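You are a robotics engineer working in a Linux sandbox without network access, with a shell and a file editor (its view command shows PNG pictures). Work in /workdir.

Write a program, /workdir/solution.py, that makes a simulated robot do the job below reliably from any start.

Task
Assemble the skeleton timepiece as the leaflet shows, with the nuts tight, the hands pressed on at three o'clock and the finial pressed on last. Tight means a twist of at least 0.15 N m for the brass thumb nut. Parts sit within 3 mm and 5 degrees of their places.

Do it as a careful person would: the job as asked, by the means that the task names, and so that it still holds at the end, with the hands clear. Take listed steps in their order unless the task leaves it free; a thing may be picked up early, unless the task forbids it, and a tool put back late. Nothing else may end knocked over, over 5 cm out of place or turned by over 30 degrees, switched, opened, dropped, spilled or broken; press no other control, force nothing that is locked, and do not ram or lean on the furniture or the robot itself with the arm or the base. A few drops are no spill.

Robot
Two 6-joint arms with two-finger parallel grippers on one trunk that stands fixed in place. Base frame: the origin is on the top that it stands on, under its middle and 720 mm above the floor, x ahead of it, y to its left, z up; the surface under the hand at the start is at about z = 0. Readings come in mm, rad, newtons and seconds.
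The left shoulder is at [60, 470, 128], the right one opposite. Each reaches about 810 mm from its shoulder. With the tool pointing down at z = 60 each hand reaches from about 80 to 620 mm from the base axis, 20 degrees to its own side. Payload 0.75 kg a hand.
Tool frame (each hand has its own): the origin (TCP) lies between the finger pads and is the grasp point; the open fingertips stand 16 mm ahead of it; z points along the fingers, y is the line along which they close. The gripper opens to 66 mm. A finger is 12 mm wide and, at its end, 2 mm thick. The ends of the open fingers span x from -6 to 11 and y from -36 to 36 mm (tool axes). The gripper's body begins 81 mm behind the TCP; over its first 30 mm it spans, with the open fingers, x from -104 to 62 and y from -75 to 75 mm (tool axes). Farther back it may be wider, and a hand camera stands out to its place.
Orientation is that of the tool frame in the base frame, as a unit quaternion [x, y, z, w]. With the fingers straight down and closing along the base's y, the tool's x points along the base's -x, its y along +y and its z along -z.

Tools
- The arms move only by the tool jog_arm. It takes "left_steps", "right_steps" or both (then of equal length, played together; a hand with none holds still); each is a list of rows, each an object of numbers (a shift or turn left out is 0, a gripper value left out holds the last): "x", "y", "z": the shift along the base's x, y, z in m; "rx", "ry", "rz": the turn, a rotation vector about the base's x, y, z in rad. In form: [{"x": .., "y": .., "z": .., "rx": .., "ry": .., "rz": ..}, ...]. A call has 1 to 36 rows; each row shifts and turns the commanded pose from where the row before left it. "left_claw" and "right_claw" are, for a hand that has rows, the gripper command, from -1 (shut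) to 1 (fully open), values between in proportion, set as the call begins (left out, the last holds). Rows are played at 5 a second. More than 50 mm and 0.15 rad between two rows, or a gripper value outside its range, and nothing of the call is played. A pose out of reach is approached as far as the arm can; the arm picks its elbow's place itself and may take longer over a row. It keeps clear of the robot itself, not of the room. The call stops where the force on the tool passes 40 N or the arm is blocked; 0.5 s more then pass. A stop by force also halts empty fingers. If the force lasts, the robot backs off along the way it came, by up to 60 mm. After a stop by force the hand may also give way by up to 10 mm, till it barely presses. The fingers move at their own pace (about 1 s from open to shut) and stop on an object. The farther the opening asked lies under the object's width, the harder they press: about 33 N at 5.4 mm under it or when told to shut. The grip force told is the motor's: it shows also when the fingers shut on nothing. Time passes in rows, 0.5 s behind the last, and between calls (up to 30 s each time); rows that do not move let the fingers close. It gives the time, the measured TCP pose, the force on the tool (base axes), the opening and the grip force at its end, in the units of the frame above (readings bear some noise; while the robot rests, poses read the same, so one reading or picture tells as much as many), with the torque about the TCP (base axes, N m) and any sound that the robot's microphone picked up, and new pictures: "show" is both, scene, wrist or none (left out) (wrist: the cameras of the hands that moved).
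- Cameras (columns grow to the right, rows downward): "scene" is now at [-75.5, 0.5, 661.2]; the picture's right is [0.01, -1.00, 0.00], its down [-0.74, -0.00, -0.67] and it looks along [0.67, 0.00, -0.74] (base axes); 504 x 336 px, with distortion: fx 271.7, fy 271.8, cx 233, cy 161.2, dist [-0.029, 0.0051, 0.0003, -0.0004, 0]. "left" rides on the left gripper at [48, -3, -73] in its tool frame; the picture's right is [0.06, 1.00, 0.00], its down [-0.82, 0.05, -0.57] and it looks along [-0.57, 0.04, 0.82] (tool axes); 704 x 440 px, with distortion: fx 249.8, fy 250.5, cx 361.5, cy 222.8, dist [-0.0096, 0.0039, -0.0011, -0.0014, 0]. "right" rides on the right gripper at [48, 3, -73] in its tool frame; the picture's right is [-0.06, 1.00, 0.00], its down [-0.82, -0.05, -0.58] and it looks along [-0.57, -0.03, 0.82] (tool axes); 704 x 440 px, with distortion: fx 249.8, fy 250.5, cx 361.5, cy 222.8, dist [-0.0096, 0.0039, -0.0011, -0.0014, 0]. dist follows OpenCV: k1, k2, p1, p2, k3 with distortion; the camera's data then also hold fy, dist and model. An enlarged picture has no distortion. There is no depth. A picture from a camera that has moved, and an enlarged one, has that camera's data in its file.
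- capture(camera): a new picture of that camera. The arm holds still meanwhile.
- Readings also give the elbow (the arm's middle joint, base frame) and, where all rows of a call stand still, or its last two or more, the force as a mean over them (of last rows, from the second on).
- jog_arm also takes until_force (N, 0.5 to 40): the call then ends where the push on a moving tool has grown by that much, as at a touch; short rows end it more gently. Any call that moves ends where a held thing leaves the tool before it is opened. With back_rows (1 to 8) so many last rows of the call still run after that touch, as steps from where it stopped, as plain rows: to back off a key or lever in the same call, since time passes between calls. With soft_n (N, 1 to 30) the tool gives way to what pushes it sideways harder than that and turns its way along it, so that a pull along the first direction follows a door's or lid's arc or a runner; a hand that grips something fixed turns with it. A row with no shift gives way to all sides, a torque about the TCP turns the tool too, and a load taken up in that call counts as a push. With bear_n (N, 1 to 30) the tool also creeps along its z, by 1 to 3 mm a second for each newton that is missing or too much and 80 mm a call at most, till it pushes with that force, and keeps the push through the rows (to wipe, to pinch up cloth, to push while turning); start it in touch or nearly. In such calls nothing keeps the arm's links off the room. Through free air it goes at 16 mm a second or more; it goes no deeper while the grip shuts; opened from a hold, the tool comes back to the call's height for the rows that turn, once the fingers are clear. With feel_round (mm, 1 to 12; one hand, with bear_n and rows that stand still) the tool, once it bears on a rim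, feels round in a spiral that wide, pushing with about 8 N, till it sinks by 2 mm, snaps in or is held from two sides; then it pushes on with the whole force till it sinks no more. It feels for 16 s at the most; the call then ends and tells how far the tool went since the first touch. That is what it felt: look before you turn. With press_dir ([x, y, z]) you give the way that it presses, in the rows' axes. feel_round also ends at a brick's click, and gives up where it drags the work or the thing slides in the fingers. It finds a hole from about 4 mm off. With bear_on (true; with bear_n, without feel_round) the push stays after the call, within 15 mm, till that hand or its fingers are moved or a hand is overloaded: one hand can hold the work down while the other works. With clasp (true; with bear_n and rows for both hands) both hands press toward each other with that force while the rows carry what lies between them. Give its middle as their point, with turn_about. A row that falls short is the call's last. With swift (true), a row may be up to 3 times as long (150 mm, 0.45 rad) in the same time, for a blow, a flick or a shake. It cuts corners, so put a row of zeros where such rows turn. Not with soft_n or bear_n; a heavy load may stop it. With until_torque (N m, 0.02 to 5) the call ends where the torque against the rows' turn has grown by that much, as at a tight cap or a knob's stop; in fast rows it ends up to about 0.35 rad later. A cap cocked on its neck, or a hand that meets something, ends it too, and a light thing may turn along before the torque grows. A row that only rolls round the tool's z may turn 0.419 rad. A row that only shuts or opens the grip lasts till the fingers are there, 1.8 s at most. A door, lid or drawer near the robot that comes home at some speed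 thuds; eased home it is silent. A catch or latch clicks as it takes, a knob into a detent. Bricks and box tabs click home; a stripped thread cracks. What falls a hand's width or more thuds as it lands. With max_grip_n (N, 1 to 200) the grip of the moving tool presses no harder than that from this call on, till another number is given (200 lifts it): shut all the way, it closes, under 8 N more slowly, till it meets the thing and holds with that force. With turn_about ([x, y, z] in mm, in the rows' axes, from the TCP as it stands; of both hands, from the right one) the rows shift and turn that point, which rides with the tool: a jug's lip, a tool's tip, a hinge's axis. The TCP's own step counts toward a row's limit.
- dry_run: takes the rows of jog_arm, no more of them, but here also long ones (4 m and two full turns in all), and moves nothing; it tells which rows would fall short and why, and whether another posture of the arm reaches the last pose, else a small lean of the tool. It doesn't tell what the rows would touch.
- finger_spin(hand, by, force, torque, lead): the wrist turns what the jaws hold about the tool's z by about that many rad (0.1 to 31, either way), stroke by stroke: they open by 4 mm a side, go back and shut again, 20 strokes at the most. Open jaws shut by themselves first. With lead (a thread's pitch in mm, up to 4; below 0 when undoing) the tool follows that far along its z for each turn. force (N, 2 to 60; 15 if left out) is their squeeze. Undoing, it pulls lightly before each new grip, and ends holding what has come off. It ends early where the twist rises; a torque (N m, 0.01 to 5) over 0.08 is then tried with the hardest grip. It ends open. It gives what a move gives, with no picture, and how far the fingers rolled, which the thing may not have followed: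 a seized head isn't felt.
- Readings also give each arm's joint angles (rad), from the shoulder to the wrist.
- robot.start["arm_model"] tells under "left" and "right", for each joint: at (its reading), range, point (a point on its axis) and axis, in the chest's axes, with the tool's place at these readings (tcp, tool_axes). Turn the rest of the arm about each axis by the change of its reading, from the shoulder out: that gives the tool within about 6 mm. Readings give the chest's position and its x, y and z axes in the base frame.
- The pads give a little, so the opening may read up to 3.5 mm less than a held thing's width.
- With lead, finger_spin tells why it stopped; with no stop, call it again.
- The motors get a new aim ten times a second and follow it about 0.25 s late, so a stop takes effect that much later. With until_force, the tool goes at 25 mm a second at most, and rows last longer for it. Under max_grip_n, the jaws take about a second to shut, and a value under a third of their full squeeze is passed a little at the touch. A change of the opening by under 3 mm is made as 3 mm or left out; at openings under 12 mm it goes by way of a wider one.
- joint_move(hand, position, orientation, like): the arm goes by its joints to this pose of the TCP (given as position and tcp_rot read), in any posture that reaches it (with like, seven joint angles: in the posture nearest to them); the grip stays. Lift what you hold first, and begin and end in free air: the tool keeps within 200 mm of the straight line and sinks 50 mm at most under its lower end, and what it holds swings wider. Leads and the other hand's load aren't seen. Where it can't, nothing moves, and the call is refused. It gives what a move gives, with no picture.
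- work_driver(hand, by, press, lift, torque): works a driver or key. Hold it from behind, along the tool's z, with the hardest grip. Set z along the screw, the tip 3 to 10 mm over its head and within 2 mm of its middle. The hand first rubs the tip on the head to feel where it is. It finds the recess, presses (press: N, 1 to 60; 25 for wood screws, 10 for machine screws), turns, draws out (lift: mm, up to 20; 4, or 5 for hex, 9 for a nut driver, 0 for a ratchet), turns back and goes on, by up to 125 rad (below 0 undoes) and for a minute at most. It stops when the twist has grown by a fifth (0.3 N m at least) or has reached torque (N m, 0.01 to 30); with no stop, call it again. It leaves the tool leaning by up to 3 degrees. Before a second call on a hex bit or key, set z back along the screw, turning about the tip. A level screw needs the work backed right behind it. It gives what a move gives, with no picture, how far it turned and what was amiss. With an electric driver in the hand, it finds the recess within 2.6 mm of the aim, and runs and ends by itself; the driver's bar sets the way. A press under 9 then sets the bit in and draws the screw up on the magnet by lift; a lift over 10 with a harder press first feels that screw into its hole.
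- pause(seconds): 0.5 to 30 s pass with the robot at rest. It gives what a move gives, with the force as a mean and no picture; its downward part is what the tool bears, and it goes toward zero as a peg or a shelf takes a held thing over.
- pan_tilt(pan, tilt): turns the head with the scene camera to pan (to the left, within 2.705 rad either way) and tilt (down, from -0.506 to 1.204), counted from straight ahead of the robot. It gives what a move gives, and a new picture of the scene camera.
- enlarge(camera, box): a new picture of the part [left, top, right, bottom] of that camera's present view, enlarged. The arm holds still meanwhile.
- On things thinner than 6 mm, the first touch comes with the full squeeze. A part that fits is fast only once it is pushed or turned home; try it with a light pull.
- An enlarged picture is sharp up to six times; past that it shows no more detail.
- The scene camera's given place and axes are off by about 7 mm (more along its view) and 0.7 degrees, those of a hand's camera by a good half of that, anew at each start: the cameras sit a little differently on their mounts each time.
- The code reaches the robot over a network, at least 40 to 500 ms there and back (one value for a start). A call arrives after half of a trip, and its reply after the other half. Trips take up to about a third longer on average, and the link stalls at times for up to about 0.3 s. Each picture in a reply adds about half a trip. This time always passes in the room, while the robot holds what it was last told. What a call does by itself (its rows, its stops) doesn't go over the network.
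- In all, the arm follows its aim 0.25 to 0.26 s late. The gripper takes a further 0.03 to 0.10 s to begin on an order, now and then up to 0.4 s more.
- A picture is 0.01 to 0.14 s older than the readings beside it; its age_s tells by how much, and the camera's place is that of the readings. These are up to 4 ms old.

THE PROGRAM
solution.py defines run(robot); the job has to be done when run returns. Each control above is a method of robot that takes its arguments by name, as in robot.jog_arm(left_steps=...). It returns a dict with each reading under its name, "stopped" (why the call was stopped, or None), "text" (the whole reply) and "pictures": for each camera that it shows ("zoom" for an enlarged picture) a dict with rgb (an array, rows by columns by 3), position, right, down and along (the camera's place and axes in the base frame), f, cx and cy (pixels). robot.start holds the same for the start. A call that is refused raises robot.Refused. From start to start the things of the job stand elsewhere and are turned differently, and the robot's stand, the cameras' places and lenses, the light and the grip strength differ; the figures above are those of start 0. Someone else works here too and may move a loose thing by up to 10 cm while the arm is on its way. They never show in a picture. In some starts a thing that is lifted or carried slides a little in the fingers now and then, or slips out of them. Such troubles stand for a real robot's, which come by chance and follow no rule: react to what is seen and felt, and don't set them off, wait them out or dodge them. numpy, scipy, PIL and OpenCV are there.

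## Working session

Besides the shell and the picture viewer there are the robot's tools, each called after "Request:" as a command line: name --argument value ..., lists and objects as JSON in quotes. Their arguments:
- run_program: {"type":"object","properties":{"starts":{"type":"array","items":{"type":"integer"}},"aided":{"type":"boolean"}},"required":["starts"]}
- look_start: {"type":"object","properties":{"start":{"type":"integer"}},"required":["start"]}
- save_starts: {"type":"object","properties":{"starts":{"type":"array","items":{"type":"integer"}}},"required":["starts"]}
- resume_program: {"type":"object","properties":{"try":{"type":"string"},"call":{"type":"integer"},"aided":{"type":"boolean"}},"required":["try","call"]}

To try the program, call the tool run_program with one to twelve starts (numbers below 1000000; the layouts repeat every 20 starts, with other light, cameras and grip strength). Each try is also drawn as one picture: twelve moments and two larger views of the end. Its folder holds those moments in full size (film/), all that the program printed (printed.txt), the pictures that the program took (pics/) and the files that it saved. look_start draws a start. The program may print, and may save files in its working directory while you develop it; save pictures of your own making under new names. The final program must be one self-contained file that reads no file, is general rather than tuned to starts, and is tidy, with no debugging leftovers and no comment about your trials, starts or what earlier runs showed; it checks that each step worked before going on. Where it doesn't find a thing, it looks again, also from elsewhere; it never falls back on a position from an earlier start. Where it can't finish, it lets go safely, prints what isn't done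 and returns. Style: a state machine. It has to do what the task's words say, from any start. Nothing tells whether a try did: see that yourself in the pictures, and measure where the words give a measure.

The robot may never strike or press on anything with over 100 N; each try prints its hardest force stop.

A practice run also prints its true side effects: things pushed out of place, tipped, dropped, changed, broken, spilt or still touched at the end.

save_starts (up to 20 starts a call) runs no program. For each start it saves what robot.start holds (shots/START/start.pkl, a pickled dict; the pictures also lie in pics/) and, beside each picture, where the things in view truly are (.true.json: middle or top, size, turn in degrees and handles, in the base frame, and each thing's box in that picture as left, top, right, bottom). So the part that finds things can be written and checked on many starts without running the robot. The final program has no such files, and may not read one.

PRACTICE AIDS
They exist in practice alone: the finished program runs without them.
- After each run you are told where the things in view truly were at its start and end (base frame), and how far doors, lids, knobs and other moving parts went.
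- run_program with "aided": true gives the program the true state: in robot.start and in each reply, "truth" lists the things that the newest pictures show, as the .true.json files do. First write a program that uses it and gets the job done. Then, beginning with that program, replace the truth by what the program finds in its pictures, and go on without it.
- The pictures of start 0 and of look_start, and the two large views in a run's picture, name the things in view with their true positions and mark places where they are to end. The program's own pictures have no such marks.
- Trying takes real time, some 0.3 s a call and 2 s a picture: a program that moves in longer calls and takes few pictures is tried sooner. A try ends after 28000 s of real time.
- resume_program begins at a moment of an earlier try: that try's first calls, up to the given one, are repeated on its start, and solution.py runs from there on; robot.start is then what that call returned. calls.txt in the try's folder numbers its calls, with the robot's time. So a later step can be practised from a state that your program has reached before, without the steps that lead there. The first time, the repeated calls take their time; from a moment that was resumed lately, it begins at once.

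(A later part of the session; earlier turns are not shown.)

```bash
cd /workdir && cat dev/tail.py && cat dev/n1.py && cat dev/build.py && ls runs/040_start2 | head -30
```

```text
# ======================================================= DEV TAIL (not part of the final program)
import pickle as _pk, sys as _sys, time as _time, traceback as _tb
np.set_printoptions(suppress=True, linewidth=170, precision=2)
_LOG, _CALLS = [], []
STOP, FRAGILE, _MINUTES = map(int, open('/workdir/dev/stop.txt').read().split())
_NAMES = {'hour hand': 'short hour pointer', 'minute hand': 'long minute pointer', 'finial': 'brass finial'}
Job._defaults = dict(faults=[], plate_in_doubt=False, done=0, mishaps=0, searches=0, regrips=0, last_seen=None)
_state = dict(calls=0, truth=None, t=0, wall=_time.time())


class _Spy:
    def __init__(self, robot):
        self._r = robot; self.start = robot.start; self.Refused = robot.Refused

    def __getattr__(self, name):
        f = getattr(self._r, name)

        def call(**kw):
            if _time.time() - _state['wall'] > 60 * _MINUTES: raise TimeoutError('dev time limit')
            r = f(**kw); _state['calls'] += 1; _state['t'] = r.get('t', _state['t'])
            if r.get('truth'): _state['truth'] = r['truth']
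            if r.get('stopped'): trace('!! stopped', name, r['stopped'][:150])
            _state['last'] = r
            if name not in ('enlarge', 'capture'): _CALLS.append((_state['calls'], name, {k: v for k, v in kw.items() if 'steps' not in k}, r.get('text', '')))
            odd = [l for l in r.get('text', '').splitlines() if any(w in l.lower() for w in ('sound', 'click', 'snap', 'thud', 'crack', 'heard'))]
            if odd: trace('sound', odd, {k: v for k, v in r.items() if 'sound' in k or 'heard' in k})
            return r
        return call


_picture = Arm.picture


def trace(*a):
    line = ' '.join(map(str, ['#%d' % _state['calls']] + ['%.2f' % v if isinstance(v, float) else np.round(v, 1) if isinstance(v, np.ndarray) else v for v in a]))
    open('trace.txt', 'a').write(' '.join(line.split()).replace('[ ', '[') + '\n')


def print(*a):
    import builtins
    trace('!!', *a); builtins.print('#%d' % _state['calls'], *[str(v)[:400] for v in a])


def _tr(name, near=None):
    T = [t for t in _state['truth'] or [] if t['name'] == name and (near is None or np.hypot(*(np.array(t['centre']) - near)[:2]) < 25)]
    return [(t['centre'], t['yaw'], t['tilt']) for t in T]


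def mark(*items):
    """Notes shapes to draw on the newest logged picture."""
    _LOG[-1].setdefault('marks', []).extend((k.name, T.copy()) for k, T in items)


def _flush():
    with open('log.pkl', 'ab') as f: _pk.dump(_LOG, f)
    _LOG.clear()


def _logged(self, X=None, masked=True):
    p = _picture(self, X, masked); d = dict(list(_state['last']['pictures'].values())[0])
    d['rgb'] = cv2.imencode('.jpg', d['rgb'], [cv2.IMWRITE_JPEG_QUALITY, 97, cv2.IMWRITE_JPEG_SAMPLING_FACTOR, cv2.IMWRITE_JPEG_SAMPLING_FACTOR_444])[1]; _flush()
    _LOG.append(dict(tag=_sys._getframe(1).f_code.co_name, call=_state['calls'], side=self.side, data=d, camera=p.camera, wide=X is None, q=self.q.copy(), aim=self.aim.copy(),
                     tool=self.tool(), opening=self.opening, mat=self.mat, mount=self.mount, errors=self.errors.copy(), blocked=cv2.imencode('.png', p.blocked)[1], truth=_state['last'].get('truth'), X=X))
    return p


Arm.picture = _logged
_run = run
_BYNAME = {k.name: k for k in KINDS + [BRIDGE, PLATE]}


def _dump(o):
    """Plain-data copy of the job (classes by name), so that it pickles whatever the module is called."""
    memo = {}
    def go(o):
        if id(o) in memo: return memo[id(o)]
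        if isinstance(o, Enum): return ('__E', o.name)
        if isinstance(o, Kind): return ('__K', o.name)
        if isinstance(o, Step): return ('__S', LEAFLET.index(o))
        if isinstance(o, (list, tuple)): return type(o)(go(v) for v in o)
        if isinstance(o, dict): return {go(k): go(v) for k, v in o.items()}
        if type(o).__name__ in globals() and hasattr(o, '__dict__') and globals()[type(o).__name__] is type(o):
            d = memo[id(o)] = {'__class': type(o).__name__}
            d.update({k: go(v) for k, v in o.__dict__.items() if k not in ('robot', 'tone', 'slopes')})
            return d
        return o
    return go(o)


def _undump(o, robot):
    memo = {}
    def go(o):
        if id(o) in memo: return memo[id(o)]
        if isinstance(o, tuple) and len(o) == 2 and isinstance(o[0], str) and o[0] == '__E': return State[o[1]]
        if isinstance(o, tuple) and len(o) == 2 and isinstance(o[0], str) and o[0] in ('__K', '__S'): return _BYNAME[o[1]] if o[0] == '__K' else LEAFLET[o[1]]
        if isinstance(o, (list, tuple)): return type(o)(go(v) for v in o)
        if isinstance(o, dict) and '__class' in o:
            x = memo[id(o)] = object.__new__(globals()[o['__class']])
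            x.__dict__.update({k: go(v) for k, v in o.items() if k != '__class'})
            if isinstance(x, Arm): x.robot = robot
            if isinstance(x, Picture): x.slopes = {}
            if isinstance(x, Thing): x.relays = getattr(x, "relays", 0)
            return x
        if isinstance(o, dict): return {go(k): go(v) for k, v in o.items()}
        return o
    return go(o)


def _snap(job, tag=''):
    import gzip
    with gzip.open('snap_%d.pkl' % _state['calls'], 'wb', 1) as f: _pk.dump(_dump(job), f)


def _resume(robot, run, call):
    import gzip
    _state['calls'] = call
    return _undump(_pk.load(gzip.open('/workdir/runs/%s/snap_%d.pkl' % (run, call))), robot)


def _snapping(name):
    f = getattr(Job, name, None)
    def g(self):
        _snap(self); _state['state'] = name
        open('snaps.txt', 'a').write('%d %s %s\n' % (_state['calls'], name, getattr(self, 'done', '')))
        return f(self)
    if f: setattr(Job, name, g)


for _n in ('choose', 'align', 'screw', 'press'): _snapping(_n)


def _job(robot):
    """The job and state of the snapshot named in dev/resume.txt."""
    run, call = open('/workdir/dev/resume.txt').read().split()[:2]
    job = Job.__new__(Job); job.__dict__.update(getattr(Job, '_defaults', {})); job.__dict__.update(_resume(robot, run, int(call)).__dict__)
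    name = [l.split()[1] for l in open('/workdir/runs/%s/snaps.txt' % run) if l.split()[0] == call][-1]
    if job.handling and not hasattr(job.handling, 'planned_grip'): job.handling.planned_grip = job.handling.grip
    if name == 'choose' and job.handling and not getattr(job.handling, 'on_post', 0): job.handling = None
    if job.handling: job.handling.hold.least = 0.92 * job.handling.hold.width - 3.5; job.handling.__dict__ = {**dict(on_post=False, tight=False, plate=job.scene.plate), **job.handling.__dict__}
    if not hasattr(job.scene, 'failed_grips'): job.scene.failed_grips = []; job.scene.mat_back = 529; job.scene.maps = job.scene.maps - [2.5, 0, 0]
    for arm in job.scout.arms:
        if arm.side + '_position' in robot.start: arm.note(robot.start)
        arm.snapped = getattr(arm, 'snapped', False)
        if not hasattr(arm, 'way'): del arm.play; arm.lose_aim(); arm.friction = np.array([6, 13, 8, 3, 2, 4]) / 1000
    return job, State[name.upper()]


def _main(robot):
    if '_experiment' in globals(): return _experiment(robot)
    if robot.start.get('t', 0) > 0.5:
        job, state = _job(robot); job.run(state)
    else: _run(robot)


def run(robot):
    t0 = _state['wall'] = _time.time()
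    try:
        _main(_Spy(robot))
    except TimeoutError:
        print('time limit')
    except Exception:
        [print(l) for l in _tb.format_exc().splitlines()[-7:]]
    finally:
        _flush(); _pk.dump(_CALLS, open('calls.pkl', 'wb'))
        print('calls', _state['calls'], 'robot time', _state['t'], 'wall', round(_time.time() - t0), 'cpu', round(_time.process_time()))
import sys,re
for run in sys.argv[1:]:
    print('==',run); out=[]
    for l in open('/workdir/runs/%s/trace.txt'%run):
        w=l.split()
        tr=re.findall(r'\(\[([\d.-]+), ([\d.-]+), ([\d.-]+)\], ([\d.-]+)',l); tr='%d,%d,%d y%d'%tuple(map(float,tr[0])) if tr else '-'
        if w[1]=='strokes': print(' '.join(out)); out=[w[0]+' '+' '.join(w[2:])+':']; wr=0
        elif w[1]=='stroke':
            o=re.search(r'\] ([\d.]+) \[',l.split('miss')[1]).group(1)
            out.append('%s%s'%(w[2][:-1],'' if w[3]=='True' else '/t%s/o%s(%s)'%(w[5],o[:-1],tr))); wr=0
        elif w[1]=='wring':
            if wr==0: out.append('W')
            wr+=1
            if wr<14 and float(re.findall(r'\] ([\d.]+) \[',l)[-1])>5: out[-1]+=' '+w[2].replace('0.','.')
        elif w[1]=='check' and out: out.append('CHECK %s(%s)'%(w[5].strip(']'),tr)) if len(tr)>1 and 'nut' else 0
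        elif w[1]=='!!' and w[2]=='step' and out: out.append('!!'+' '.join(w[5:])[-42:-0 or None][:22] if 'stopped' not in l else '!!'+l.split('):')[1][:22])
        elif w[1]=='==' and out: print(' '.join(out)); out=[]
    print(' '.join(out))
"""build.py            -> dev/sol.py only
build.py dev [exp.py] -> solution.py with dev tail (and an experiment)
build.py final        -> clean solution.py"""
import glob,sys
src=''.join(open(f).read() for f in sorted(glob.glob('/workdir/src/*.py')))
open('/workdir/dev/sol.py','w').write(src)
if len(sys.argv)>1:
    if sys.argv[1]=='dev': src+=open('/workdir/dev/tail.py').read()+''.join(open(f).read() for f in sys.argv[2:])
    else: src=''.join(l for l in src.splitlines(True) if not l.rstrip().endswith('#dev'))
    open('/workdir/solution.py','w').write(src)
calls.pkl
calls.txt
film.png
printed.txt
snaps.txt
solution.py
trace.txt
```

```bash
cd /workdir && python dev/n1.py 040_start2 040_start16 2>&1 | cut -c1-200 | head -120
```

```text
== 040_start2

#514 left 0.00 26: 5.9 4.9 4.3 3.4 2.6 1.9/t0.13/o21.1(396,118,97 y-123) 1.3/t0.13/o21.1(396,118,96 y-32) 0.3/t0.20/o21.4(397,117,95 y61) W .14 .18 .21 .17 .16 .17 .21 .23 .25 .23 .31 CHECK 2.2(397,11
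#581 left 0.00 26: -0.2/t-0.08/o2.3(409,115,95 y48) W !!the nut is not seen on CHECK -1.3(410,116,95 y48)
#625 left 0.00 27: 0.2/t-0.09/o0.0(419,115,95 y46) W !!the nut is not seen on CHECK 0.4(419,115,95 y46)
#669 left 0.00 27: 0.6/t0.02/o0.0(429,114,95 y43) W !!the nut is not seen on CHECK 0.1(427,115,95 y44)
#711 left 0.00 26: 1.1/t-0.03/o0.0(434,114,95 y41) W !!the nut is not seen on CHECK 0.5(434,114,95 y41)

#793 right 0.00 26: 5.4 4.9 4.0 3.6 2.7 2.1 1.4/t0.13/o21.1(401,-108,96 y-29) 0.7/t0.13/o21.1(401,-108,96 y105) 0.1/t0.29/o15.6(402,-108,95 y-30) W .08 .19 .16 .16 .20 .19 .17 .17 !! the force on the 
#872 right 0.00 26: -0.1/t0.27/o19.9(405,-107,95 y-40) W .11 .29 .28 CHECK 0.2(405,-107,95 y-40)

#941 right 30.00 13: 5.8 5.3 4.8 4.6 4.1 3.9 3.5 3.1 2.8 2.4 !! the held thing left t CHECK -0.1(473,-59,97 y175)
#1018 right 20.00 11: 1.8 1.5/t0.10/o22.2(473,-59,96 y-42) 1.1/t0.11/o21.4(473,-59,96 y-159) 0.8/t0.14/o21.1(473,-59,96 y105) 0.8/t0.07/o21.1(473,-59,95 y15) 0.2/t0.09/o21.1(473,-59,95 y-74) 0.0/t0.12

== 040_start16

#598 left 0.00 27: 5.7 5.1 4.2 3.6 2.7 2.0/t0.09/o20.8(396,119,97 y-78) 1.3/t0.14/o21.1(396,119,96 y11) 0.5/t0.10/o22.1(396,119,95 y124) -0.0/t-0.07/o1.2(399,118,95 y121) W !!the nut is not seen on CH
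#690 left 0.00 27: 0.5/t-0.10/o4.9(408,119,95 y118) W !!the nut is not seen on CHECK -1.3(425,117,95 y114)
#733 left 0.00 26: 0.5/t-0.10/o0.0(431,116,95 y112) W !!the nut is not seen on CHECK -1.4(453,113,95 y105)
#774 left 0.00 26: 1.1/t0.18/o6.5(449,114,95 y91) 0.7/t-0.10/o0.3(454,114,95 y90) W !!the fingers did not cl CHECK -0.(454,114,95 y90)
#829 left 0.00 26: 1.0/t0.01/o4.9(461,113,95 y88) W !!the nut is not seen on CHECK -0.7(461,113,95 y88)

#914 right 0.00 26: 5.6 5.0 4.4 3.6 2.6 2.2 !!the fingers did not cl CHECK 1.8(402,-104,98 y24)
#967 right 0.00 26: 2.0/t0.12/o21.1(402,-104,97 y109) 1.1/t0.12/o20.8(402,-104,96 y-161) 0.5/t0.27/o17.2(402,-104,95 y-6) !! the held thing left t CHECK -0.4(402,-104,95 y-6)
#1010 right 0.00 26: -0.0/t0.28/o15.0(401,-105,95 y-19) !! the held thing left t CHECK -0.6(399,-108,95 y-19)
#1037 right 0.00 26: -0.3/t-0.01/o0.0(401,-107,95 y-18) W !!the nut is not seen on CHECK 0.2(399,-95,95 y-20)
#1082 right 0.00 26: 0.0/t0.26/o14.6(398,-95,95 y-20) !! the held thing left t CHECK 0.(396,-97,95 y-20)

#1143 right 20.00 13: 6.0 5.5 5.2 4.6 4.5 4.1 !!the fingers did not cl CHECK 1.6(470,-62,98 y-115)
#1200 right 30.00 14: 4.1 4.1 3.6 3.1
```

```bash
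cd /workdir && grep -E "^#(9[0-9][0-9]|11[4-9][0-9]) " runs/040_start16/trace.txt | grep -E "shut|stroke|!!|find" | cut -c1-190 | head -70
```

```text
#914 strokes right 0.00 26
#917 find 0.96 [399.7 -101.3 94.8] [3.2 -0.2 0.8] 0.30
#919 find 0.92 [399.6 -101.6 94.9] [-0.1 -0.2 0. ] 0.39
#922 find 0.92 [399.8 -101.6 94.6] [0.2 -0. -0.2] 0.39
#923 shut 22.40 23.00 [-1. -0.8 0.4] [-7.3 -8.8 0. ]
#924 stroke 5.65 True twist 0.10 [10.5 10.2 1.4] miss [-0.5 3.1 -0.2] 20.80 [([403.0, -103.0, 101.0], 110.0, 0)]
#927 find 0.89 [399.5 -101.6 94. ] [-0.3 -0. -0.6] 0.54
#928 shut 21.10 23.00 [-0.3 -1. 2.1] [4.2 7.4 0. ]
#929 stroke 5.03 True twist 0.11 [10.9 10.8 1.5] miss [-0.1 2. 0.2] 21.10 [([403.0, -103.0, 100.0], -161.0, 0)]
#932 find 0.93 [399.5 -101.4 93.4] [-0. 0.2 -0.6] 0.60
#933 shut 21.10 23.00 [-0.6 -0.5 -2.5] [4.4 6.6 0.9]
#934 stroke 4.41 True twist 0.10 [11.8 13.6 -0.3] miss [0. 2.3 2.1] 21.10 [([402.0, -103.0, 99.0], -71.0, 0)]
#937 find 0.93 [399.5 -101.6 92.6] [0.1 -0.2 -0.8] 0.51
#938 shut 21.10 23.00 [-0.3 -0.5 2.1] [6. 9.4 0.2]
#939 stroke 3.63 True twist 0.16 [10.3 11.9 0.2] miss [-0.1 3.2 0.1] 21.10 [([402.0, -103.0, 99.0], 20.0, 0)]
#942 find 0.95 [399.5 -101.4 91.7] [-0.1 0.2 -0.9] 0.53
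#943 shut 20.90 23.00 [-0.4 -0.3 -1.2] [10. 13.3 0.5]
#944 stroke 2.69 True twist 0.12 [9.9 12.8 0.2] miss [0.1 4.2 1.3] 20.90 [([402.0, -103.0, 98.0], 110.0, 0)]
#947 find 0.92 [399.4 -101.6 91.2] [-0.1 -0.2 -0.5] 0.57
#948 shut 21.10 23.00 [-4.7 -0.4 1. ] [3.5 7.9 -0.3]
#949 stroke 2.22 True twist 0.11 [11. 13.3 -0.7] miss [-0. 1.5 0.3] 21.10 [([402.0, -104.0, 97.0], -72.0, 0)]
#952 find 0.89 [399.5 -101.6 90.9] [0.2 0.1 -0.3] 0.54
#953 shut 28.90 23.00 [2.5 4. -0.1] [9.8 13.2 -5.2]
#953 !! step 13, screw: the fingers did not close on the part
#967 strokes right 0.00 26
#970 find 0.94 [399. -101.7 90.5] [2.4 0.2 -0.7] 0.56
#972 find 0.96 [399.1 -101.8 91. ] [0.1 -0.1 0.5] 0.84
#979 find 0.95 [399.2 -102. 91. ] [0.1 -0.2 0.1] 0.69
#980 shut 21.30 23.00 [0. -0.9 0.9] [-1.9 -2.2 -0.1]
#982 stroke 2.04 False twist 0.12 [10.4 10.2 2.1] miss [0.1 1.3 0.5] 21.10 [([402.0, -104.0, 97.0], 109.0, 0)]
#985 find 0.91 [399.3 -102.3 90.2] [0.1 -0.3 -0.9] 0.73
#986 shut 20.80 23.00 [0.7 -1.3 -0.4] [7.2 8.3 -0.2]
#988 stroke 1.16 False twist 0.12 [11.5 10.7 0.5] miss [-0.1 2.5 0.8] 20.80 [([402.0, -104.0, 96.0], -161.0, 0)]
#991 find 0.95 [399. -102. 89.6] [-0.2 0.3 -0.6] 0.80
#992 shut 20.90 23.00 [1.1 -0.3 0.8] [7.9 10.3 0. ]
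#994 stroke 0.59 False twist 0.27 [16.3 19.9 -4.6] miss [0.2 13.6 0.3] 17.20 [([402.0, -104.0, 95.0], -6.0, 0)]
#995 !! stopped jog_arm stopped in row 1 (right hand): the held thing left the tool; the commanded pose is now the measured one
#995 !! step 13, screw: stopped in row 1 (right hand): the held thing left the tool; the commanded pose is now the measured one
#1143 strokes right 20.00 13
#1146 find 0.89 [466.6 -59.5 95. ] [0.5 1.5 1.3] 0.68
#1148 find 0.90 [467. -59.8 94.6] [0.4 -0.3 -0.4] 0.70
#1155 find 0.91 [466.7 -59.7 95. ] [-0.3 0.1 0.5] 0.65
#1156 shut 21.10 23.00 [-2.1 -0.3 -0.7] [-5.1 -3.9 -0.9]
#1157 stroke 6.02 True twist 0.08 [-8.7 -11.9 1.5] miss [0.8 0.5 1.2] 21.10 [([470.0, -62.0, 100.0], 141.0, 0)]
#1160 find 0.92 [466.6 -60. 94.6] [-0. -0.3 -0.5] 0.60
#1161 shut 20.90 23.00 [-1. -0. -3.] [-5.9 -4.9 0.2]
#1162 stroke 5.55 True twist 0.10 [-8.1 -11.2 0. ] miss [-0.6 1.1 2.8] 20.90 [([470.0, -62.0, 100.0], 5.0, 0)]
#1165 find 0.91 [466.8 -59.8 94.2] [0.1 0.2 -0.3] 0.70
#1166 shut 20.80 23.00 [1.2 -0.2 0.8] [-16.5 -11.5 0.5]
#1167 stroke 5.25 True twist 0.08 [-9.5 -12.5 0.1] miss [-2.3 1.5 0.2] 20.80 [([470.0, -62.0, 99.0], -129.0, 0)]
#1170 find 0.94 [466.5 -59.9 93.7] [-0.2 -0.1 -0.6] 0.71
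#1171 shut 21.10 23.00 [0.5 -0.6 -0.7] [1. 1. 5.5]
#1172 stroke 4.68 True twist 0.11 [-9.5 -10.5 0.7] miss [-1.7 1.4 -0.8] 21.10 [([470.0, -62.0, 99.0], 96.0, 0)]
#1175 find 0.92 [466.7 -60.2 93.5] [0.1 -0.2 -0.2] 0.67
#1176 shut 21.10 23.00 [2. -0.9 2. ] [-7.9 -5.7 -0.5]
#1177 stroke 4.51 True twist 0.11 [-10.4 -11. 0.3] miss [-1.6 1.7 -1.6] 21.10 [([470.0, -62.0, 99.0], -39.0, 0)]
#1180 find 0.94 [466.8 -60.1 93.2] [0.2 0. -0.3] 0.59
#1181 shut 20.90 23.00 [-0.8 -0.5 1.9] [-15.9 -11.8 -0.2]
#1182 stroke 4.19 True twist 0.08 [-10.6 -10.7 0.7] miss [-3.5 2.3 -2.8] 20.90 [([470.0, -62.0, 98.0], -174.0, 0)]
#1185 find 0.94 [466.8 -59.8 93. ] [-0. 0.4 -0.2] 0.71
#1186 shut 0.00 23.00 [4.6 -6.5 -4.7] [7.6 6. 4.5]
#1186 !! step 14, screw: the fingers did not close on the part
```

```bash
cd /workdir && cat dev/ed.py && grep -nE "check|!!|plate " runs/040_start2/trace.txt | tail -32 | cut -c1-210
```

```text
def sub(f,a,b):
    f='/workdir/src/'+f; s=open(f).read(); assert s.count(a)==1,(f,a,s.count(a)); open(f,'w').write(s.replace(a,b))
def between(f,a,b,new):
    f='/workdir/src/'+f; s=open(f).read(); i=s.index(a); j=s.index(b,i+1) if b else len(s); open(f,'w').write(s[:i]+new+s[j:])
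313:#723 !! stopped jog_arm stopped in row 32 (left hand): the held thing left the tool; the commanded pose is now the measured one
328:#739 !! step 12, screw: the nut is not seen on its stud
329:#753 plate 0.95 44 [1.8 -0. -2.6] [-0.2 0.6 -7.3]
330:#753 check 0.98 [-0.3 0.4 0.5] [-0. -0.1 0. ] [([434.0, 114.0, 95.0], 41.0, 0)]
340:#771 plate 0.96 288 [1.7 -0.2 -0.1] [0. -0. -7.1]
342:#773 plate 0.91 133 [-0.2 0.4 -0.8] [0.2 -0.2 -7.3]
396:#857 !! stopped jog_arm stopped in row 2 (right hand): the force on the tool passed its limit at 40 N (the readings are from after the stop); the commanded pose is now the me
397:#857 !! step 13, screw: stopped in row 2 (right hand): the force on the tool passed its limit at 40 N (the readings are from after the stop); the commanded pose is now the measured one
398:#871 check 1.01 [0.2 -0.2 -0.1] [0.4 0.2 -0.1] [([405.0, -107.0, 96.0], 11.0, 0)]
414:#893 !! stopped jog_arm stopped in row 2 (right hand): the held thing left the tool; the commanded pose is now the measured one
415:#896 plate 0.86 58 [2.3 0.7 -0.3] [0.6 0.3 -6.5]
416:#896 check 0.97 [0.4 -0. 0.2] [-0.2 0.3 0.1] [([405.0, -107.0, 95.0], -40.0, 0)]
425:#913 plate 0.95 249 [2.1 1.4 0. ] [0.5 0.2 -6.2]
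477:#1003 !! stopped jog_arm stopped in row 1 (right hand): the held thing left the tool; the commanded pose is now the measured one
478:#1003 !! step 14, screw: stopped in row 1 (right hand): the held thing left the tool; the commanded pose is now the measured one
479:#1017 check 1.00 [0.8 -0.1 -0.1] [-0.1 -0. -0. ] [([473.0, -59.0, 97.0], 175.0, 0)]
534:#1105 plate 0.72 29 [2.4 0.1 1.4] [-0. -0.2 -6.4]
535:#1105 check 1.03 [-0.9 0.6 -2.6] [0.1 0.2 0. ] [([473.0, -59.0, 94.0], 10.0, 0)]
553:#1137 plate 0.86 114 [0. -1.1 0.4] [0.2 -0.3 -6.5]
556:#1143 plate 0.90 151 [0.7 0.8 -0.2] [0.2 0.1 -6.5]
557:#1143 check 0.86 [0.6 0.8 -0.2] [-0.2 -0. 0. ] [([426.0, 37.0, 91.0], -97.0, 0)]
564:#1158 plate 0.89 239 [0.4 -0.6 1.1] [0.4 0.3 -6.3]
574:#1171 check 0.69 [0. -0.2 10.9] [0.2 0.1 0.1] [([424.0, 31.0, 115.0], -97.0, 1)]
576:#1174 check 0.77 [0.1 -0.3 1.6] [0.7 0.1 0.2] [([424.0, 31.0, 106.0], -97.0, 1)]
580:#1180 check 0.84 [-1.2 0.6 -2.2] [0.1 0. -6.3] [([424.0, 31.0, 104.0], -97.0, 0)]
598:#1219 plate 1.05 344 [3.2 -2.8 1.2] [-1.4 -0. -6.7]
605:#1230 check 0.84 [-0.3 0.1 8.3] [-0.3 0. -0. ] []
607:#1233 check 0.87 [-0.3 0.5 2.9] [-0.1 -0. -0.2] []
612:#1241 check 0.92 [-0.1 0.2 -0.2] [0.3 0.6 0.1] []
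634:#1278 check 0.85 [-0.6 0. 0.7] [-0.2 0.6 0.1] []
635:#1284 !! not done: the brass thumb nut may be loose or point aside, the hour hand points aside
636:#1284 !! calls 1284 robot time 2077.70 wall 6298 cpu 283
```

```bash
cd /workdir && cat src/c_picture.py src/e_search.py
```

```text
# ---------------------------------------------------------------- pictures

class Picture:
    """A picture with its lens and the best known pose of its camera."""

    def __init__(self, data, camera):
        self.rgb = np.asarray(data["rgb"])
        self.camera = camera
        self.f = np.array([data["f"], data.get("fy", data["f"])], float)
        self.centre = np.array([data["cx"], data["cy"]], float)
        self.dist = data.get("dist")
        self.size = np.array(self.rgb.shape[1::-1])
        self.blocked = np.zeros(self.rgb.shape[:2], np.uint8)
        self.slopes = {}

    @cached_property
    def tone(self):
        return cv2.GaussianBlur(np.sqrt(self.rgb.astype(np.float32) + 12) * 20, (0, 0), 0.9)

    @property
    def eye(self):
        return self.camera[:3, 3]

    def project(self, X):
        X = (np.asarray(X, float) - self.eye) @ self.camera[:3, :3]
        depth = np.maximum(X[..., 2], 1.0)
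        x, y = X[..., 0] / depth, X[..., 1] / depth
        if self.dist is not None:
            k1, k2, p1, p2 = self.dist[:4]
            r = np.minimum(x * x + y * y, 4.0)
            k = 1 + k1 * r + k2 * r * r
            x, y = x * k + 2 * p1 * x * y + p2 * (r + 2 * x * x), y * k + p1 * (r + 2 * y * y) + 2 * p2 * x * y
        return np.stack([x, y], -1) * self.f + self.centre

    def rays(self, uv):
        xy = (np.atleast_2d(uv).astype(float) - self.centre) / self.f
        if self.dist is not None:
            xy = cv2.undistortPoints(xy[:, None], np.eye(3), np.array(self.dist, float))[:, 0]
        return unit(np.c_[xy, np.ones(len(xy))] @ self.camera[:3, :3].T)

    def on_level(self, uv, z):
        rays = self.rays(uv)
        return self.eye + rays * ((z - self.eye[2]) / np.minimum(rays[:, 2], -0.05))[:, None]

    def scale(self, point):
        """Pixels per mm at a point."""
        return self.f[0] / max((point - self.eye) @ self.camera[:3, 2], 10.0)

    def shows(self, uv, border=3):
        inside = ((uv > border) & (uv < self.size - 1 - border)).all(-1)
        index = np.clip(np.round(uv), 0, self.size - 1).astype(int)
        return inside & (self.blocked[index[..., 1], index[..., 0]] == 0)

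    def covers(self, corners, point, margin):
        """Whether a point is seen within so many mm of a convex body."""
        hull = cv2.convexHull(self.project(corners).astype(np.float32))
        return cv2.pointPolygonTest(hull, tuple(self.project(point)), True) > -margin * self.scale(point)

    def block(self, corners):
        """Leaves out the part of the picture that a convex body covers."""
        hull = cv2.convexHull(np.clip(self.project(corners), -2e4, 2e4).astype(np.int32))
        cv2.fillConvexPoly(self.blocked, hull, 1)

    def sample(self, image, uv):
        uv = uv.astype(np.float32)
        return cv2.remap(image, uv[..., 0], uv[..., 1], cv2.INTER_LINEAR, borderMode=cv2.BORDER_REPLICATE)

    def slope(self, step):
        """Edge directions (as doubled angles, saturating with contrast) at 1 / step of the size."""
        if step not in self.slopes:
            small = cv2.GaussianBlur(self.tone, (0, 0), 0.6 * step)[::step, ::step]
            gx, gy = (cv2.Sobel(small, cv2.CV_32F, i, 1 - i, scale=0.125) for i in (1, 0))
            c, s = (gx * gx - gy * gy).sum(2), 2 * (gx * gy).sum(2)
            power = np.hypot(c, s) + 1e-6
            gain = (self.blocked[::step, ::step] == 0) / (np.sqrt(power) * (np.sqrt(power) + 5))
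            self.slopes[step] = np.dstack([c * gain, s * gain]).astype(np.float32)
        return self.slopes[step]

    def nearest_edges(self, uv, normals, reach):
        """For each point, the offset along its normal to the likeliest edge, and that edge's strength."""
        k = np.arange(-reach - 1.5, reach + 1.51, 0.5)
        line = uv[:, None] + k[None, :, None] * normals[:, None]
        side = 1.2 * normals[:, None, ::-1] * [-1, 1]
        before, middle, after = (self.sample(self.tone, line + o * side) for o in (-1, 0, 1))
        profile = (before + middle + after) / 3
        g = np.linalg.norm(profile[:, 2:] - profile[:, :-2], axis=2)
        askew = np.linalg.norm(after - before, axis=2)[:, 2:-2] / 2.4
        k, inner = k[2:-2], g[:, 1:-1]
        peak = (inner >= g[:, :-2]) & (inner >= g[:, 2:]) & (askew < 0.8 * inner)
        merit = np.where(peak, inner / (inner + 12) * np.exp(-0.5 * (k / (0.7 * reach)) ** 2), 0)
        i, j = np.arange(len(uv)), merit.argmax(1)
        a, b, c = g[i, j], g[i, j + 1], g[i, j + 2]
        offset = k[j] + np.clip(0.25 * (a - c) / np.minimum(a - 2 * b + c, -1e-6), -0.3, 0.3)
        return offset, np.where(merit[i, j] > 0, b, 0)


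class Outline:
    """The edges that a shape at pose T should show in one picture."""

    def __init__(self, picture, solids, T, screens=()):
        X, tangents, firm = visible_edges(solids, T, picture.eye)
        X, tangents = apply(T, X), tangents @ T[:3, :3].T
        uv = picture.project(X)
        seen = picture.shows(uv)
        for other, where in screens:
            seen[seen] = ~hidden(other, where, X[seen], picture.eye, 0.8)
        self.X, self.uv, self.firm = X[seen], uv[seen], firm[seen]
        along = unit(picture.project(self.X + 0.05 * tangents[seen]) - self.uv)
        self.normals = along[:, ::-1] * [-1, 1]
        self.picture = picture

    def best_shift(self, reach, step):
        """The shift in pixels, within reach, that lays the outline on edges, and how well it does."""
        if len(self.uv) < 8:
            return np.zeros(2), -1.0
        field = self.picture.slope(step)
        n = int(np.ceil(reach / step))
        field = cv2.copyMakeBorder(field, n + 1, n + 1, n + 1, n + 1, cv2.BORDER_CONSTANT)
        doubled = np.c_[self.normals[:, 0] ** 2 - self.normals[:, 1] ** 2, 2 * self.normals.prod(1)].astype(np.float32)
        total = np.zeros((2 * n + 1, 2 * n + 1), np.float32)
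        for (u, v), d in zip(np.round(self.uv / step).astype(int) + 1, doubled):
            total += field[v:v + 2 * n + 1, u:u + 2 * n + 1] @ d
        v, u = np.unravel_index(total.argmax(), total.shape)
        return (np.array([u, v]) - n) * float(step), float(total[v, u]) / (len(self.uv) + 10)

    def measure(self, reach, pivot):
        """Offsets to the picture's edges (pixels), their weights, and their rates under a twist."""
        picture = self.picture
        if len(self.uv) == 0:
            return np.zeros(0), np.zeros(0), np.zeros((0, 6))
        offset, strength = picture.nearest_edges(self.uv, self.normals, reach)
        weight = np.where(strength > 2.5, strength / (strength + 6), 0)
        rate = np.stack([((picture.project(self.X + 0.01 * e) - self.uv) * self.normals).sum(1) * 100
                         for e in (EX, EY, EZ)], 1)
        return offset, weight, np.c_[cross(self.X - pivot, rate), rate]


class Fit:
    """A shape's pose as fitted to edges, the share of its outline that met one, and its information matrix."""

    def __init__(self, T, support, information, pivot, count):
        self.T, self.support, self.information, self.pivot, self.count = T, support, information, pivot, count


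def stiffness(turns, shifts, axes=np.eye(3)):
    """The information matrix of a prior with these deviations about and along the given axes."""
    frame = np.kron(np.eye(2), axes)
    return frame @ np.diag(1 / np.r_[np.ones(3) * turns, np.ones(3) * shifts] ** 2) @ frame.T


def fit_edges(pictures, solids, T, centre, prior, reaches, screens=(), expected=None):
    """Refines the pose T of a shape so that its edges lie on those in the pictures.

    `centre` is the point of the shape that it turns about, `prior` holds it near the
    pose `expected`, and `reaches` lists how far edges are sought in each round (pixels).
    """
    expected = T if expected is None else expected
    for reach in reaches:
        pivot = apply(T, centre)
        outlines = [Outline(picture, solids, T, screens) for picture in pictures]
        offset, weight, J = (np.concatenate(m) for m in zip(*[outline.measure(reach, pivot) for outline in outlines]))
        error = np.r_[rotvec(T[:3, :3] @ expected[:3, :3].T), pivot - apply(expected, centre)]
        twist = np.zeros(6)
        for spread in (max(reach / 2, 0.8), max(reach / 4, 0.6), max(reach / 6, 0.5)):
            w = weight / (1 + ((J @ twist - offset) / spread) ** 2) ** 2 / (1 + spread ** 2)
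            information = J.T @ (J * w[:, None])
            twist = np.linalg.solve(information + prior, J.T @ (w * offset) - prior @ error)
        T = moved(T, twist, pivot)
    met = (weight > 0) * np.exp(-0.5 * (J @ twist - offset) ** 2)
    due = np.where(np.concatenate([outline.firm for outline in outlines]), 1, 0.35)
    return Fit(T, float(met @ due / (due @ due + 5)), information, apply(T, centre), len(offset))


def seek_edges(picture, solids, guesses, centre, prior, reach, screens=(), keep=3, expected=None, enough=0.7):
    """Slides each guessed pose across the view by up to `reach` mm, and refines the best few.

    A fit with less than `enough` support is tried again a little nearer and farther.
    """
    scale = picture.scale(apply(guesses[0], centre))
    step = int(np.clip(round(0.35 * scale), 1, 4))
    ranked = []
    for T in guesses:
        shift, merit = Outline(picture, solids, T, screens).best_shift(reach * scale, step)
        point = apply(T, centre)
        ray = picture.rays(picture.project(point) + shift)[0]
        ranked.append((merit, pose(picture.eye + ray * np.linalg.norm(point - picture.eye) - point) @ T))
    ranked.sort(key=lambda item: -item[0])
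    reaches = (2 + 1.5 * step, 2 + step, 3, 2, 2)
    fits = [fit_edges([picture], solids, T, centre, prior, reaches, screens, expected) for _, T in ranked[:keep]]
    best = max(fits, key=lambda fit: fit.support)
    if best.support >= enough:
        return best
    guesses = [pose((best.pivot - picture.eye) * share) @ best.T for share in (-0.036, -0.024, -0.012, 0.012, 0.024, 0.036)]
    other = seek_edges(picture, solids, guesses, centre, prior, 1.5, screens, 3, expected, 0)
    return other if other.support > best.support + 0.05 else best


# ----------------------------------------------------------- finding things

def ramp(x, zero, one):
    return np.clip((x - zero) / (one - zero), 0, 1)


def grown(mask, radius):
    return cv2.distanceTransform((mask == 0).astype(np.uint8), cv2.DIST_L2, 5) <= radius


def bulky(mask, density):
    """The parts of a mask that are far larger than any part of the timepiece."""
    return grown(~grown(~mask, 38 * density), 40 * density) & mask


def mat_colour(picture):
    """The colour of the blue mat in a picture, or None if too little of it shows."""
    rgb = picture.rgb[::4, ::4].reshape(-1, 3).astype(float)
    blue = (rgb[:, 2] > 1.2 * rgb[:, 0]) & (rgb[:, 2] > 0.97 * rgb[:, 1]) & (rgb[:, 1] > 55)
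    return np.median(rgb[blue], axis=0) if blue.mean() > 0.04 else None


class Plan:
    """A picture laid out on a level round a point, each cell rated as brass, steel, dark or ground."""

    def __init__(self, picture, mat, centre, half, density):
        self.picture, self.level, self.density = picture, centre[2], density
        self.origin = centre[:2] - half
        x, y = np.meshgrid(*[np.arange(low, high, 1 / density) for low, high in zip(self.origin, centre[:2] + half)])
        self.points = np.dstack([x, y, np.full(x.shape, self.level)]).astype(np.float32)
        uv = picture.project(self.points)
        self.seen = picture.shows(uv, 0)
        blur = max(0.5 * picture.f[0] / (picture.eye[2] - self.level) / density, 0.5)
        rgb = picture.sample(cv2.GaussianBlur(picture.rgb.astype(np.float32), (0, 0), blur), uv)
        r, g, b = np.moveaxis(np.log((rgb + 6) / np.float32(mat + 6)), 2, 0)
        red, yellow = ramp(r - g, 0.06, 0.18), ramp(r - b, 0.78, 1.05)
        dark = ramp(r, -0.8, -1.15) * (1 - red * yellow)
        share = np.dstack([red * yellow, red * (1 - yellow) * (1 - dark), dark, (1 - red) * (1 - dark)])
        self.ground = share[..., GROUND] * self.seen
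        self.blue = (self.ground > 0.7) & (b - g > -0.25)
        self.worth = (share - 0.4 * share[..., GROUND:] - np.float32([0.3, 0.1, 0.3, 0.35])) * self.seen[..., None]

    def cells(self, X):
        eye = self.picture.eye
        X = eye + (X - eye) * ((self.level - eye[2]) / np.minimum(X[:, 2:] - eye[2], -20))
        return (X[:, :2] - self.origin) * self.density

    def stamp(self, kind, T):
        """A painting of a part at pose T with ground round it, and the cell where its corner lies."""
        eye, border = apply(inv(T), self.picture.eye), int(np.ceil((1.5 + 0.08 * kind.radius) * self.density))
        cells = self.cells(apply(T, kind.corners))
        corner = np.floor(cells.min(0)).astype(int) - border
        image = np.zeros(tuple((np.ceil(cells.max(0)).astype(int) - corner + border + 1)[::-1]) + (4,), np.float32)

        def outline(X):
            return cv2.convexHull(np.round((self.cells(apply(T, X)) - corner) * 8).astype(np.int32))

        for solid, corners in sorted(kind.painted, key=lambda item: -abs(eye[2] - (item[0].z0 + item[0].z1) / 2)):
            outlines = [outline(corners)]
            if solid.bore:
                outlines.append(outline(ring(solid.bore, solid.z1 if eye[2] > solid.z0 else solid.z0, 16)))
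            cv2.fillPoly(image, outlines, tuple(np.eye(4)[solid.colour]), shift=3)
            if 0 < solid.bore < 5:
                cv2.fillConvexPoly(image, outlines[1], (0, 0.3, 0.7, 0), shift=3)
        body = image.sum(2)
        image[..., GROUND] = cv2.dilate(body, np.ones((2 * border + 1,) * 2, np.uint8)) - body
        return image, corner

    def match(self, kind, T, reach):
        """Slides a part's painting by up to `reach` mm; gives the area that it explains (mm2) and its pose."""
        stamp, corner = self.stamp(kind, T)
        n = int(np.ceil(reach * self.density))
        shift = np.float32([[1, 0, n - corner[0]], [0, 1, n - corner[1]]])
        window = cv2.warpAffine(self.worth, shift, (stamp.shape[1] + 2 * n, stamp.shape[0] + 2 * n), flags=cv2.INTER_NEAREST)
        _, best, _, place = cv2.minMaxLoc(cv2.matchTemplate(window, stamp, cv2.TM_CCORR))
        height = self.picture.eye[2]
        nearness = (height - apply(T, kind.centre)[2]) / (height - self.level)
        return best / self.density ** 2, pose(np.r_[(np.array(place) - n) / self.density * nearness, 0]) @ T

    def most(self, kind, T):
        """The area that a part's painting at pose T could explain at best."""
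        return (self.stamp(kind, T)[0] @ [0.7, 0.9, 0.7, 0.25]).sum() / self.density ** 2

    def level_at(self, point):
        """The height of what lies round a point: the mat, the table, or something between."""
        near = (np.linalg.norm(self.points[..., :2] - point[:2], axis=2) < 32) & (self.ground > 0.7)
        return MAT * (self.blue[near].sum() + 1) / (near.sum() + 1)

    def covered(self, things, margin=4):
        """The cells that these things cover in this view."""
        mask = np.zeros(self.seen.shape, np.uint8)
        for thing in things:
            for corners in thing.kind.lumps:
                cv2.fillConvexPoly(mask, cv2.convexHull(np.round(self.cells(apply(thing.T, corners))).astype(np.int32)), 1)
        return grown(mask, margin * self.density)

    def strange(self):
        """How surely each cell shows something other than ground."""
        return (ramp(self.ground, 0.7, 0.3) * self.seen).astype(np.float32)

    def small(self):
        """The same, without bulky things and long straight ones."""
        strange, length = self.strange(), int(85 * self.density) | 1
        closed = cv2.morphologyEx(strange, cv2.MORPH_CLOSE, np.ones((3, 3), np.uint8))
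        slight = ~bulky((closed > 0.5) | ~self.seen, self.density)
        straight = [cv2.morphologyEx(closed * slight, cv2.MORPH_OPEN, np.ones(shape, np.uint8)) for shape in ((1, length), (length, 1))]
        return np.maximum(strange - cv2.dilate(np.maximum(*straight), np.ones((3, 3), np.uint8)), 0) * slight

    def within(self, reach):
        return np.linalg.norm(self.points - self.picture.eye, axis=2) < reach

    def spots(self, things, reach):
        """Points near the middle of the view where something small and unknown stands out, and how much."""
        small = self.small() * ~self.covered(things)
        fine, broad = (cv2.GaussianBlur(small, (0, 0), width * self.density) for width in (4, 12))
        merit = (fine + 0.5 * broad) * self.within(reach) * (fine > 0.3)
        while merit.max() > 0:
            best = np.unravel_index(merit.argmax(), merit.shape)
            yield self.points[best].astype(float), float(fine[best])
            cv2.circle(merit, (int(best[1]), int(best[0])), int(24 * self.density), 0, -1)


def postures(kind, tilts):
    """Rotations of a part, spread over these tilts."""
    spins = np.arange(0, 2 * np.pi, np.pi / 4 if np.sin(max(tilts)) > 0.01 else np.pi / 12) if kind.keyed and kind is not DIAL else [0]
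    for tilt in tilts:
        if tilt <= np.pi / 2 + 0.01 or not kind.reversible:
            for way in np.linspace(0, 2 * np.pi, max(1, round((32 if len(tilts) == 1 else 16) * np.sin(tilt))), endpoint=False):
                for spin in spins:
                    yield rot(tilt * np.array([np.cos(way), np.sin(way), 0])) @ rot(EZ * spin)


def resting(kind, R, eye, point, level):
    """The pose of a part, turned by R, that touches a level and has its middle on the ray from the eye to a point."""
    height = level - ((kind.corners - kind.centre) @ R[2]).min()
    middle = eye + (point - eye) * (height - eye[2]) / (point[2] - eye[2])
    return pose(middle - R @ kind.centre, R)


def best_matches(plan, kind, point, tilts, reach, count):
    """The poses in which a part, lying about a point, best explains the colours there, each after its merit."""
    level = plan.level_at(point)

    def attempt(R, near, reach):
        return plan.match(kind, resting(kind, R, plan.picture.eye, near, level), reach)

    matches = []
    for area, T in sorted((attempt(R, point, reach) for R in postures(kind, tilts)), key=lambda match: -match[0]):
        if len(matches) < count and all(angle(T[:3, 2], other[:3, 2]) > 0.6 for _, other in matches):
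            matches.append((area, T))
    for step in (0.2, 0.1, 0.05) * (len(tilts) > 1):
        for i, (_, T) in enumerate(matches):
            turns = np.vstack([np.zeros(3), T[:3, :3].T[:2 + kind.keyed], -T[:3, :3].T[:2 + kind.keyed]]) * step
            matches[i] = max((attempt(rot(v) @ T[:3, :3], apply(T, kind.centre), 3) for v in turns), key=lambda match: match[0])
    return matches


def refine(picture, kind, T, screens=(), reach=2.5, tilt=0.08, depth=5, enough=0.0):
    """Fits a part's edges, starting from a pose that may be some mm and degrees off."""
    middle, (x, y, z) = apply(T, kind.centre), T[:3, :3].T
    away = unit(middle - picture.eye)
    axes = [tilt * x, tilt * y] * (tilt > 0.03) + [0.09 * z] * (kind.keyed and kind is not DIAL)
    turns = [np.zeros(3)] + axes + [-v for v in axes]
    guesses = [moved(T, np.r_[v, d * away], middle) for v in turns for d in (-depth, 0, depth)]
    prior = stiffness([tilt + 0.005, tilt + 0.005, 0.1], 4, T[:3, :3])
    return seek_edges(picture, kind.solids, guesses, kind.centre, prior, reach, screens, enough=enough)


def turn_dial(picture, kind, T):
    """A dial's pose turned so that its x points at the red numeral, if that shows. Other parts are left as they are."""
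    if kind is not DIAL:
        return T
    X = np.stack([ring(r, DIAL.height, 720) for r in np.arange(14, 25.1, 0.5)])
    uv = picture.project(apply(T, X))
    rgb, seen = picture.sample(picture.rgb.astype(np.float32), uv) + 10, picture.shows(uv)
    red, light = np.log(rgb[..., 0] / rgb[..., 1]), rgb[..., 0] / np.median(rgb[..., 0])
    ink = ramp(red - np.median(red), 0.2, 0.45) * seen * (light > 0.45)
    toward = np.tensordot(ink, unit(X[..., :2]), 2)
    if np.linalg.norm(toward) < max(36, 0.7 * ink.sum()):
        return T
    strokes = cv2.morphologyEx(np.tile(light[-6:], 3), cv2.MORPH_BLACKHAT, np.ones((1, 15), np.uint8))[:, 720:1440]
    strokes = cv2.GaussianBlur(np.tile((strokes * seen[-6:]).mean(0), 3)[None].astype(np.float32), (0, 0), 1.5)[0, 720:1440]
    near = int(round(np.degrees(heading(toward)) * 2)) + np.arange(-14, 15)
    ticks = [60 * hour for hour in range(12) if hour % 3]
    return T @ turn(EZ * rad(near[strokes[(near[:, None] + ticks) % 720].sum(1).argmax()] / 2))


class Guess:
    """A part that may lie in a picture, with how well its edges and its colours agree."""

    def __init__(self, plan, kind, T, screens, tilt):
        fit = refine(plan.picture, kind, T, screens, tilt=tilt)
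        for wider in (0.25, 0.15) * (tilt > 0):
            if 0.4 < fit.support / kind.plainness < 0.8:
                fit = max(fit, refine(plan.picture, kind, fit.T, screens, tilt=wider), key=lambda fit: fit.support)
        self.kind, self.T = kind, turn_dial(plan.picture, kind, fit.T)
        area = plan.match(kind, fit.T, 1)[0]
        lowest = apply(fit.T, kind.corners)[:, 2].min()
        likeness = np.sqrt(ramp(area / plan.most(kind, fit.T) / kind.vividness, 0.4, 0.9))
        plausible = likeness * (TABLE - 9 < lowest < MAT + 12)
        self.trust = fit.support / kind.plainness * plausible * (1 if tilt == 0 and fit.T[2, 2] > 0 else 0.85)
        self.merit = self.trust ** 6 * area
        if kind.radius < 20 or abs(fit.T[2, 2]) > 0.998:
            level = MAT if lowest + plan.level_at(fit.pivot) > MAT + TABLE else TABLE
            self.T = resting(kind, self.T[:3, :3], plan.picture.eye, fit.pivot, level)


class Sighting:
    """A close picture of a point where a part may lie."""

    def __init__(self, picture, mat, point):
        self.picture, self.mat, self.point = picture, mat, point

    def identify(self, kinds, others, tipped):
        """The best guess at which of these kinds of part it is, standing flat or (if `tipped`) lying anyhow."""
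        plan = Plan(self.picture, self.mat, self.point, 75, 1.25)
        others = [thing for thing in others if np.linalg.norm(thing.middle - self.point) < 70 + thing.kind.radius]
        plan.worth[plan.covered(others, 0)] *= 0.2
        screens = [(thing.kind.solids, thing.T) for thing in others]
        matches = []
        for kind in kinds:
            reach = min(30, 10 + kind.radius)
            ways = [([0], 1, 0)] + [([np.pi], 1, 0)] * (kind is NUT or tipped and kind is not BELL and not kind.reversible)
            if kind is BELL:
                ways.append((rad([0, 20]), 1, 0.08))
            elif tipped:
                ways += [([0], 1, 0.25), (rad([90]), 1, 0.08), (rad(np.arange(20, 161, 20)), 3, 0.08)]
            for tilts, count, leeway in ways:
                for area, T in best_matches(plan, kind, self.point, tilts, reach, count):
                    likeness = area / plan.most(kind, T) / kind.vividness
                    if likeness > 0.5:
                        matches.append((min(likeness, 1.2) * np.sqrt(area), kind, T, leeway))
        matches.sort(key=lambda match: -match[0])
        guesses = [Guess(plan, kind, T, screens, leeway) for _, kind, T, leeway in matches[:12 if tipped else 7]]
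        best = max(guesses, key=lambda guess: guess.merit, default=None)
        return best and max((guess for guess in guesses if guess.kind is best.kind), key=lambda guess: guess.trust)


def seek_bridge(picture, mat, near, reach, others):
    """Looks for the bridge in a wide picture; gives its fit or None."""
    plan, T = Plan(picture, mat, near[:3, 3], reach + 140, 0.4), near
    plan.worth[plan.covered(others)] = 0
    for reach, turns in (reach, np.arange(-1.56, 1.57, 0.06)), (8, np.arange(-0.04, 0.05, 0.01)):
        area, T = max((plan.match(BRIDGE, T @ turn(EZ * a), reach) for a in turns), key=lambda match: match[0])
    if area < 2000:
        return None
    return max((fit_edges([picture], BRIDGE.solids, T @ turn(EZ * a), BRIDGE.centre, stiffness(0.02, 8), (5, 4, 3, 2, 2))
                for a in (0, np.pi)), key=lambda fit: fit.support)
```

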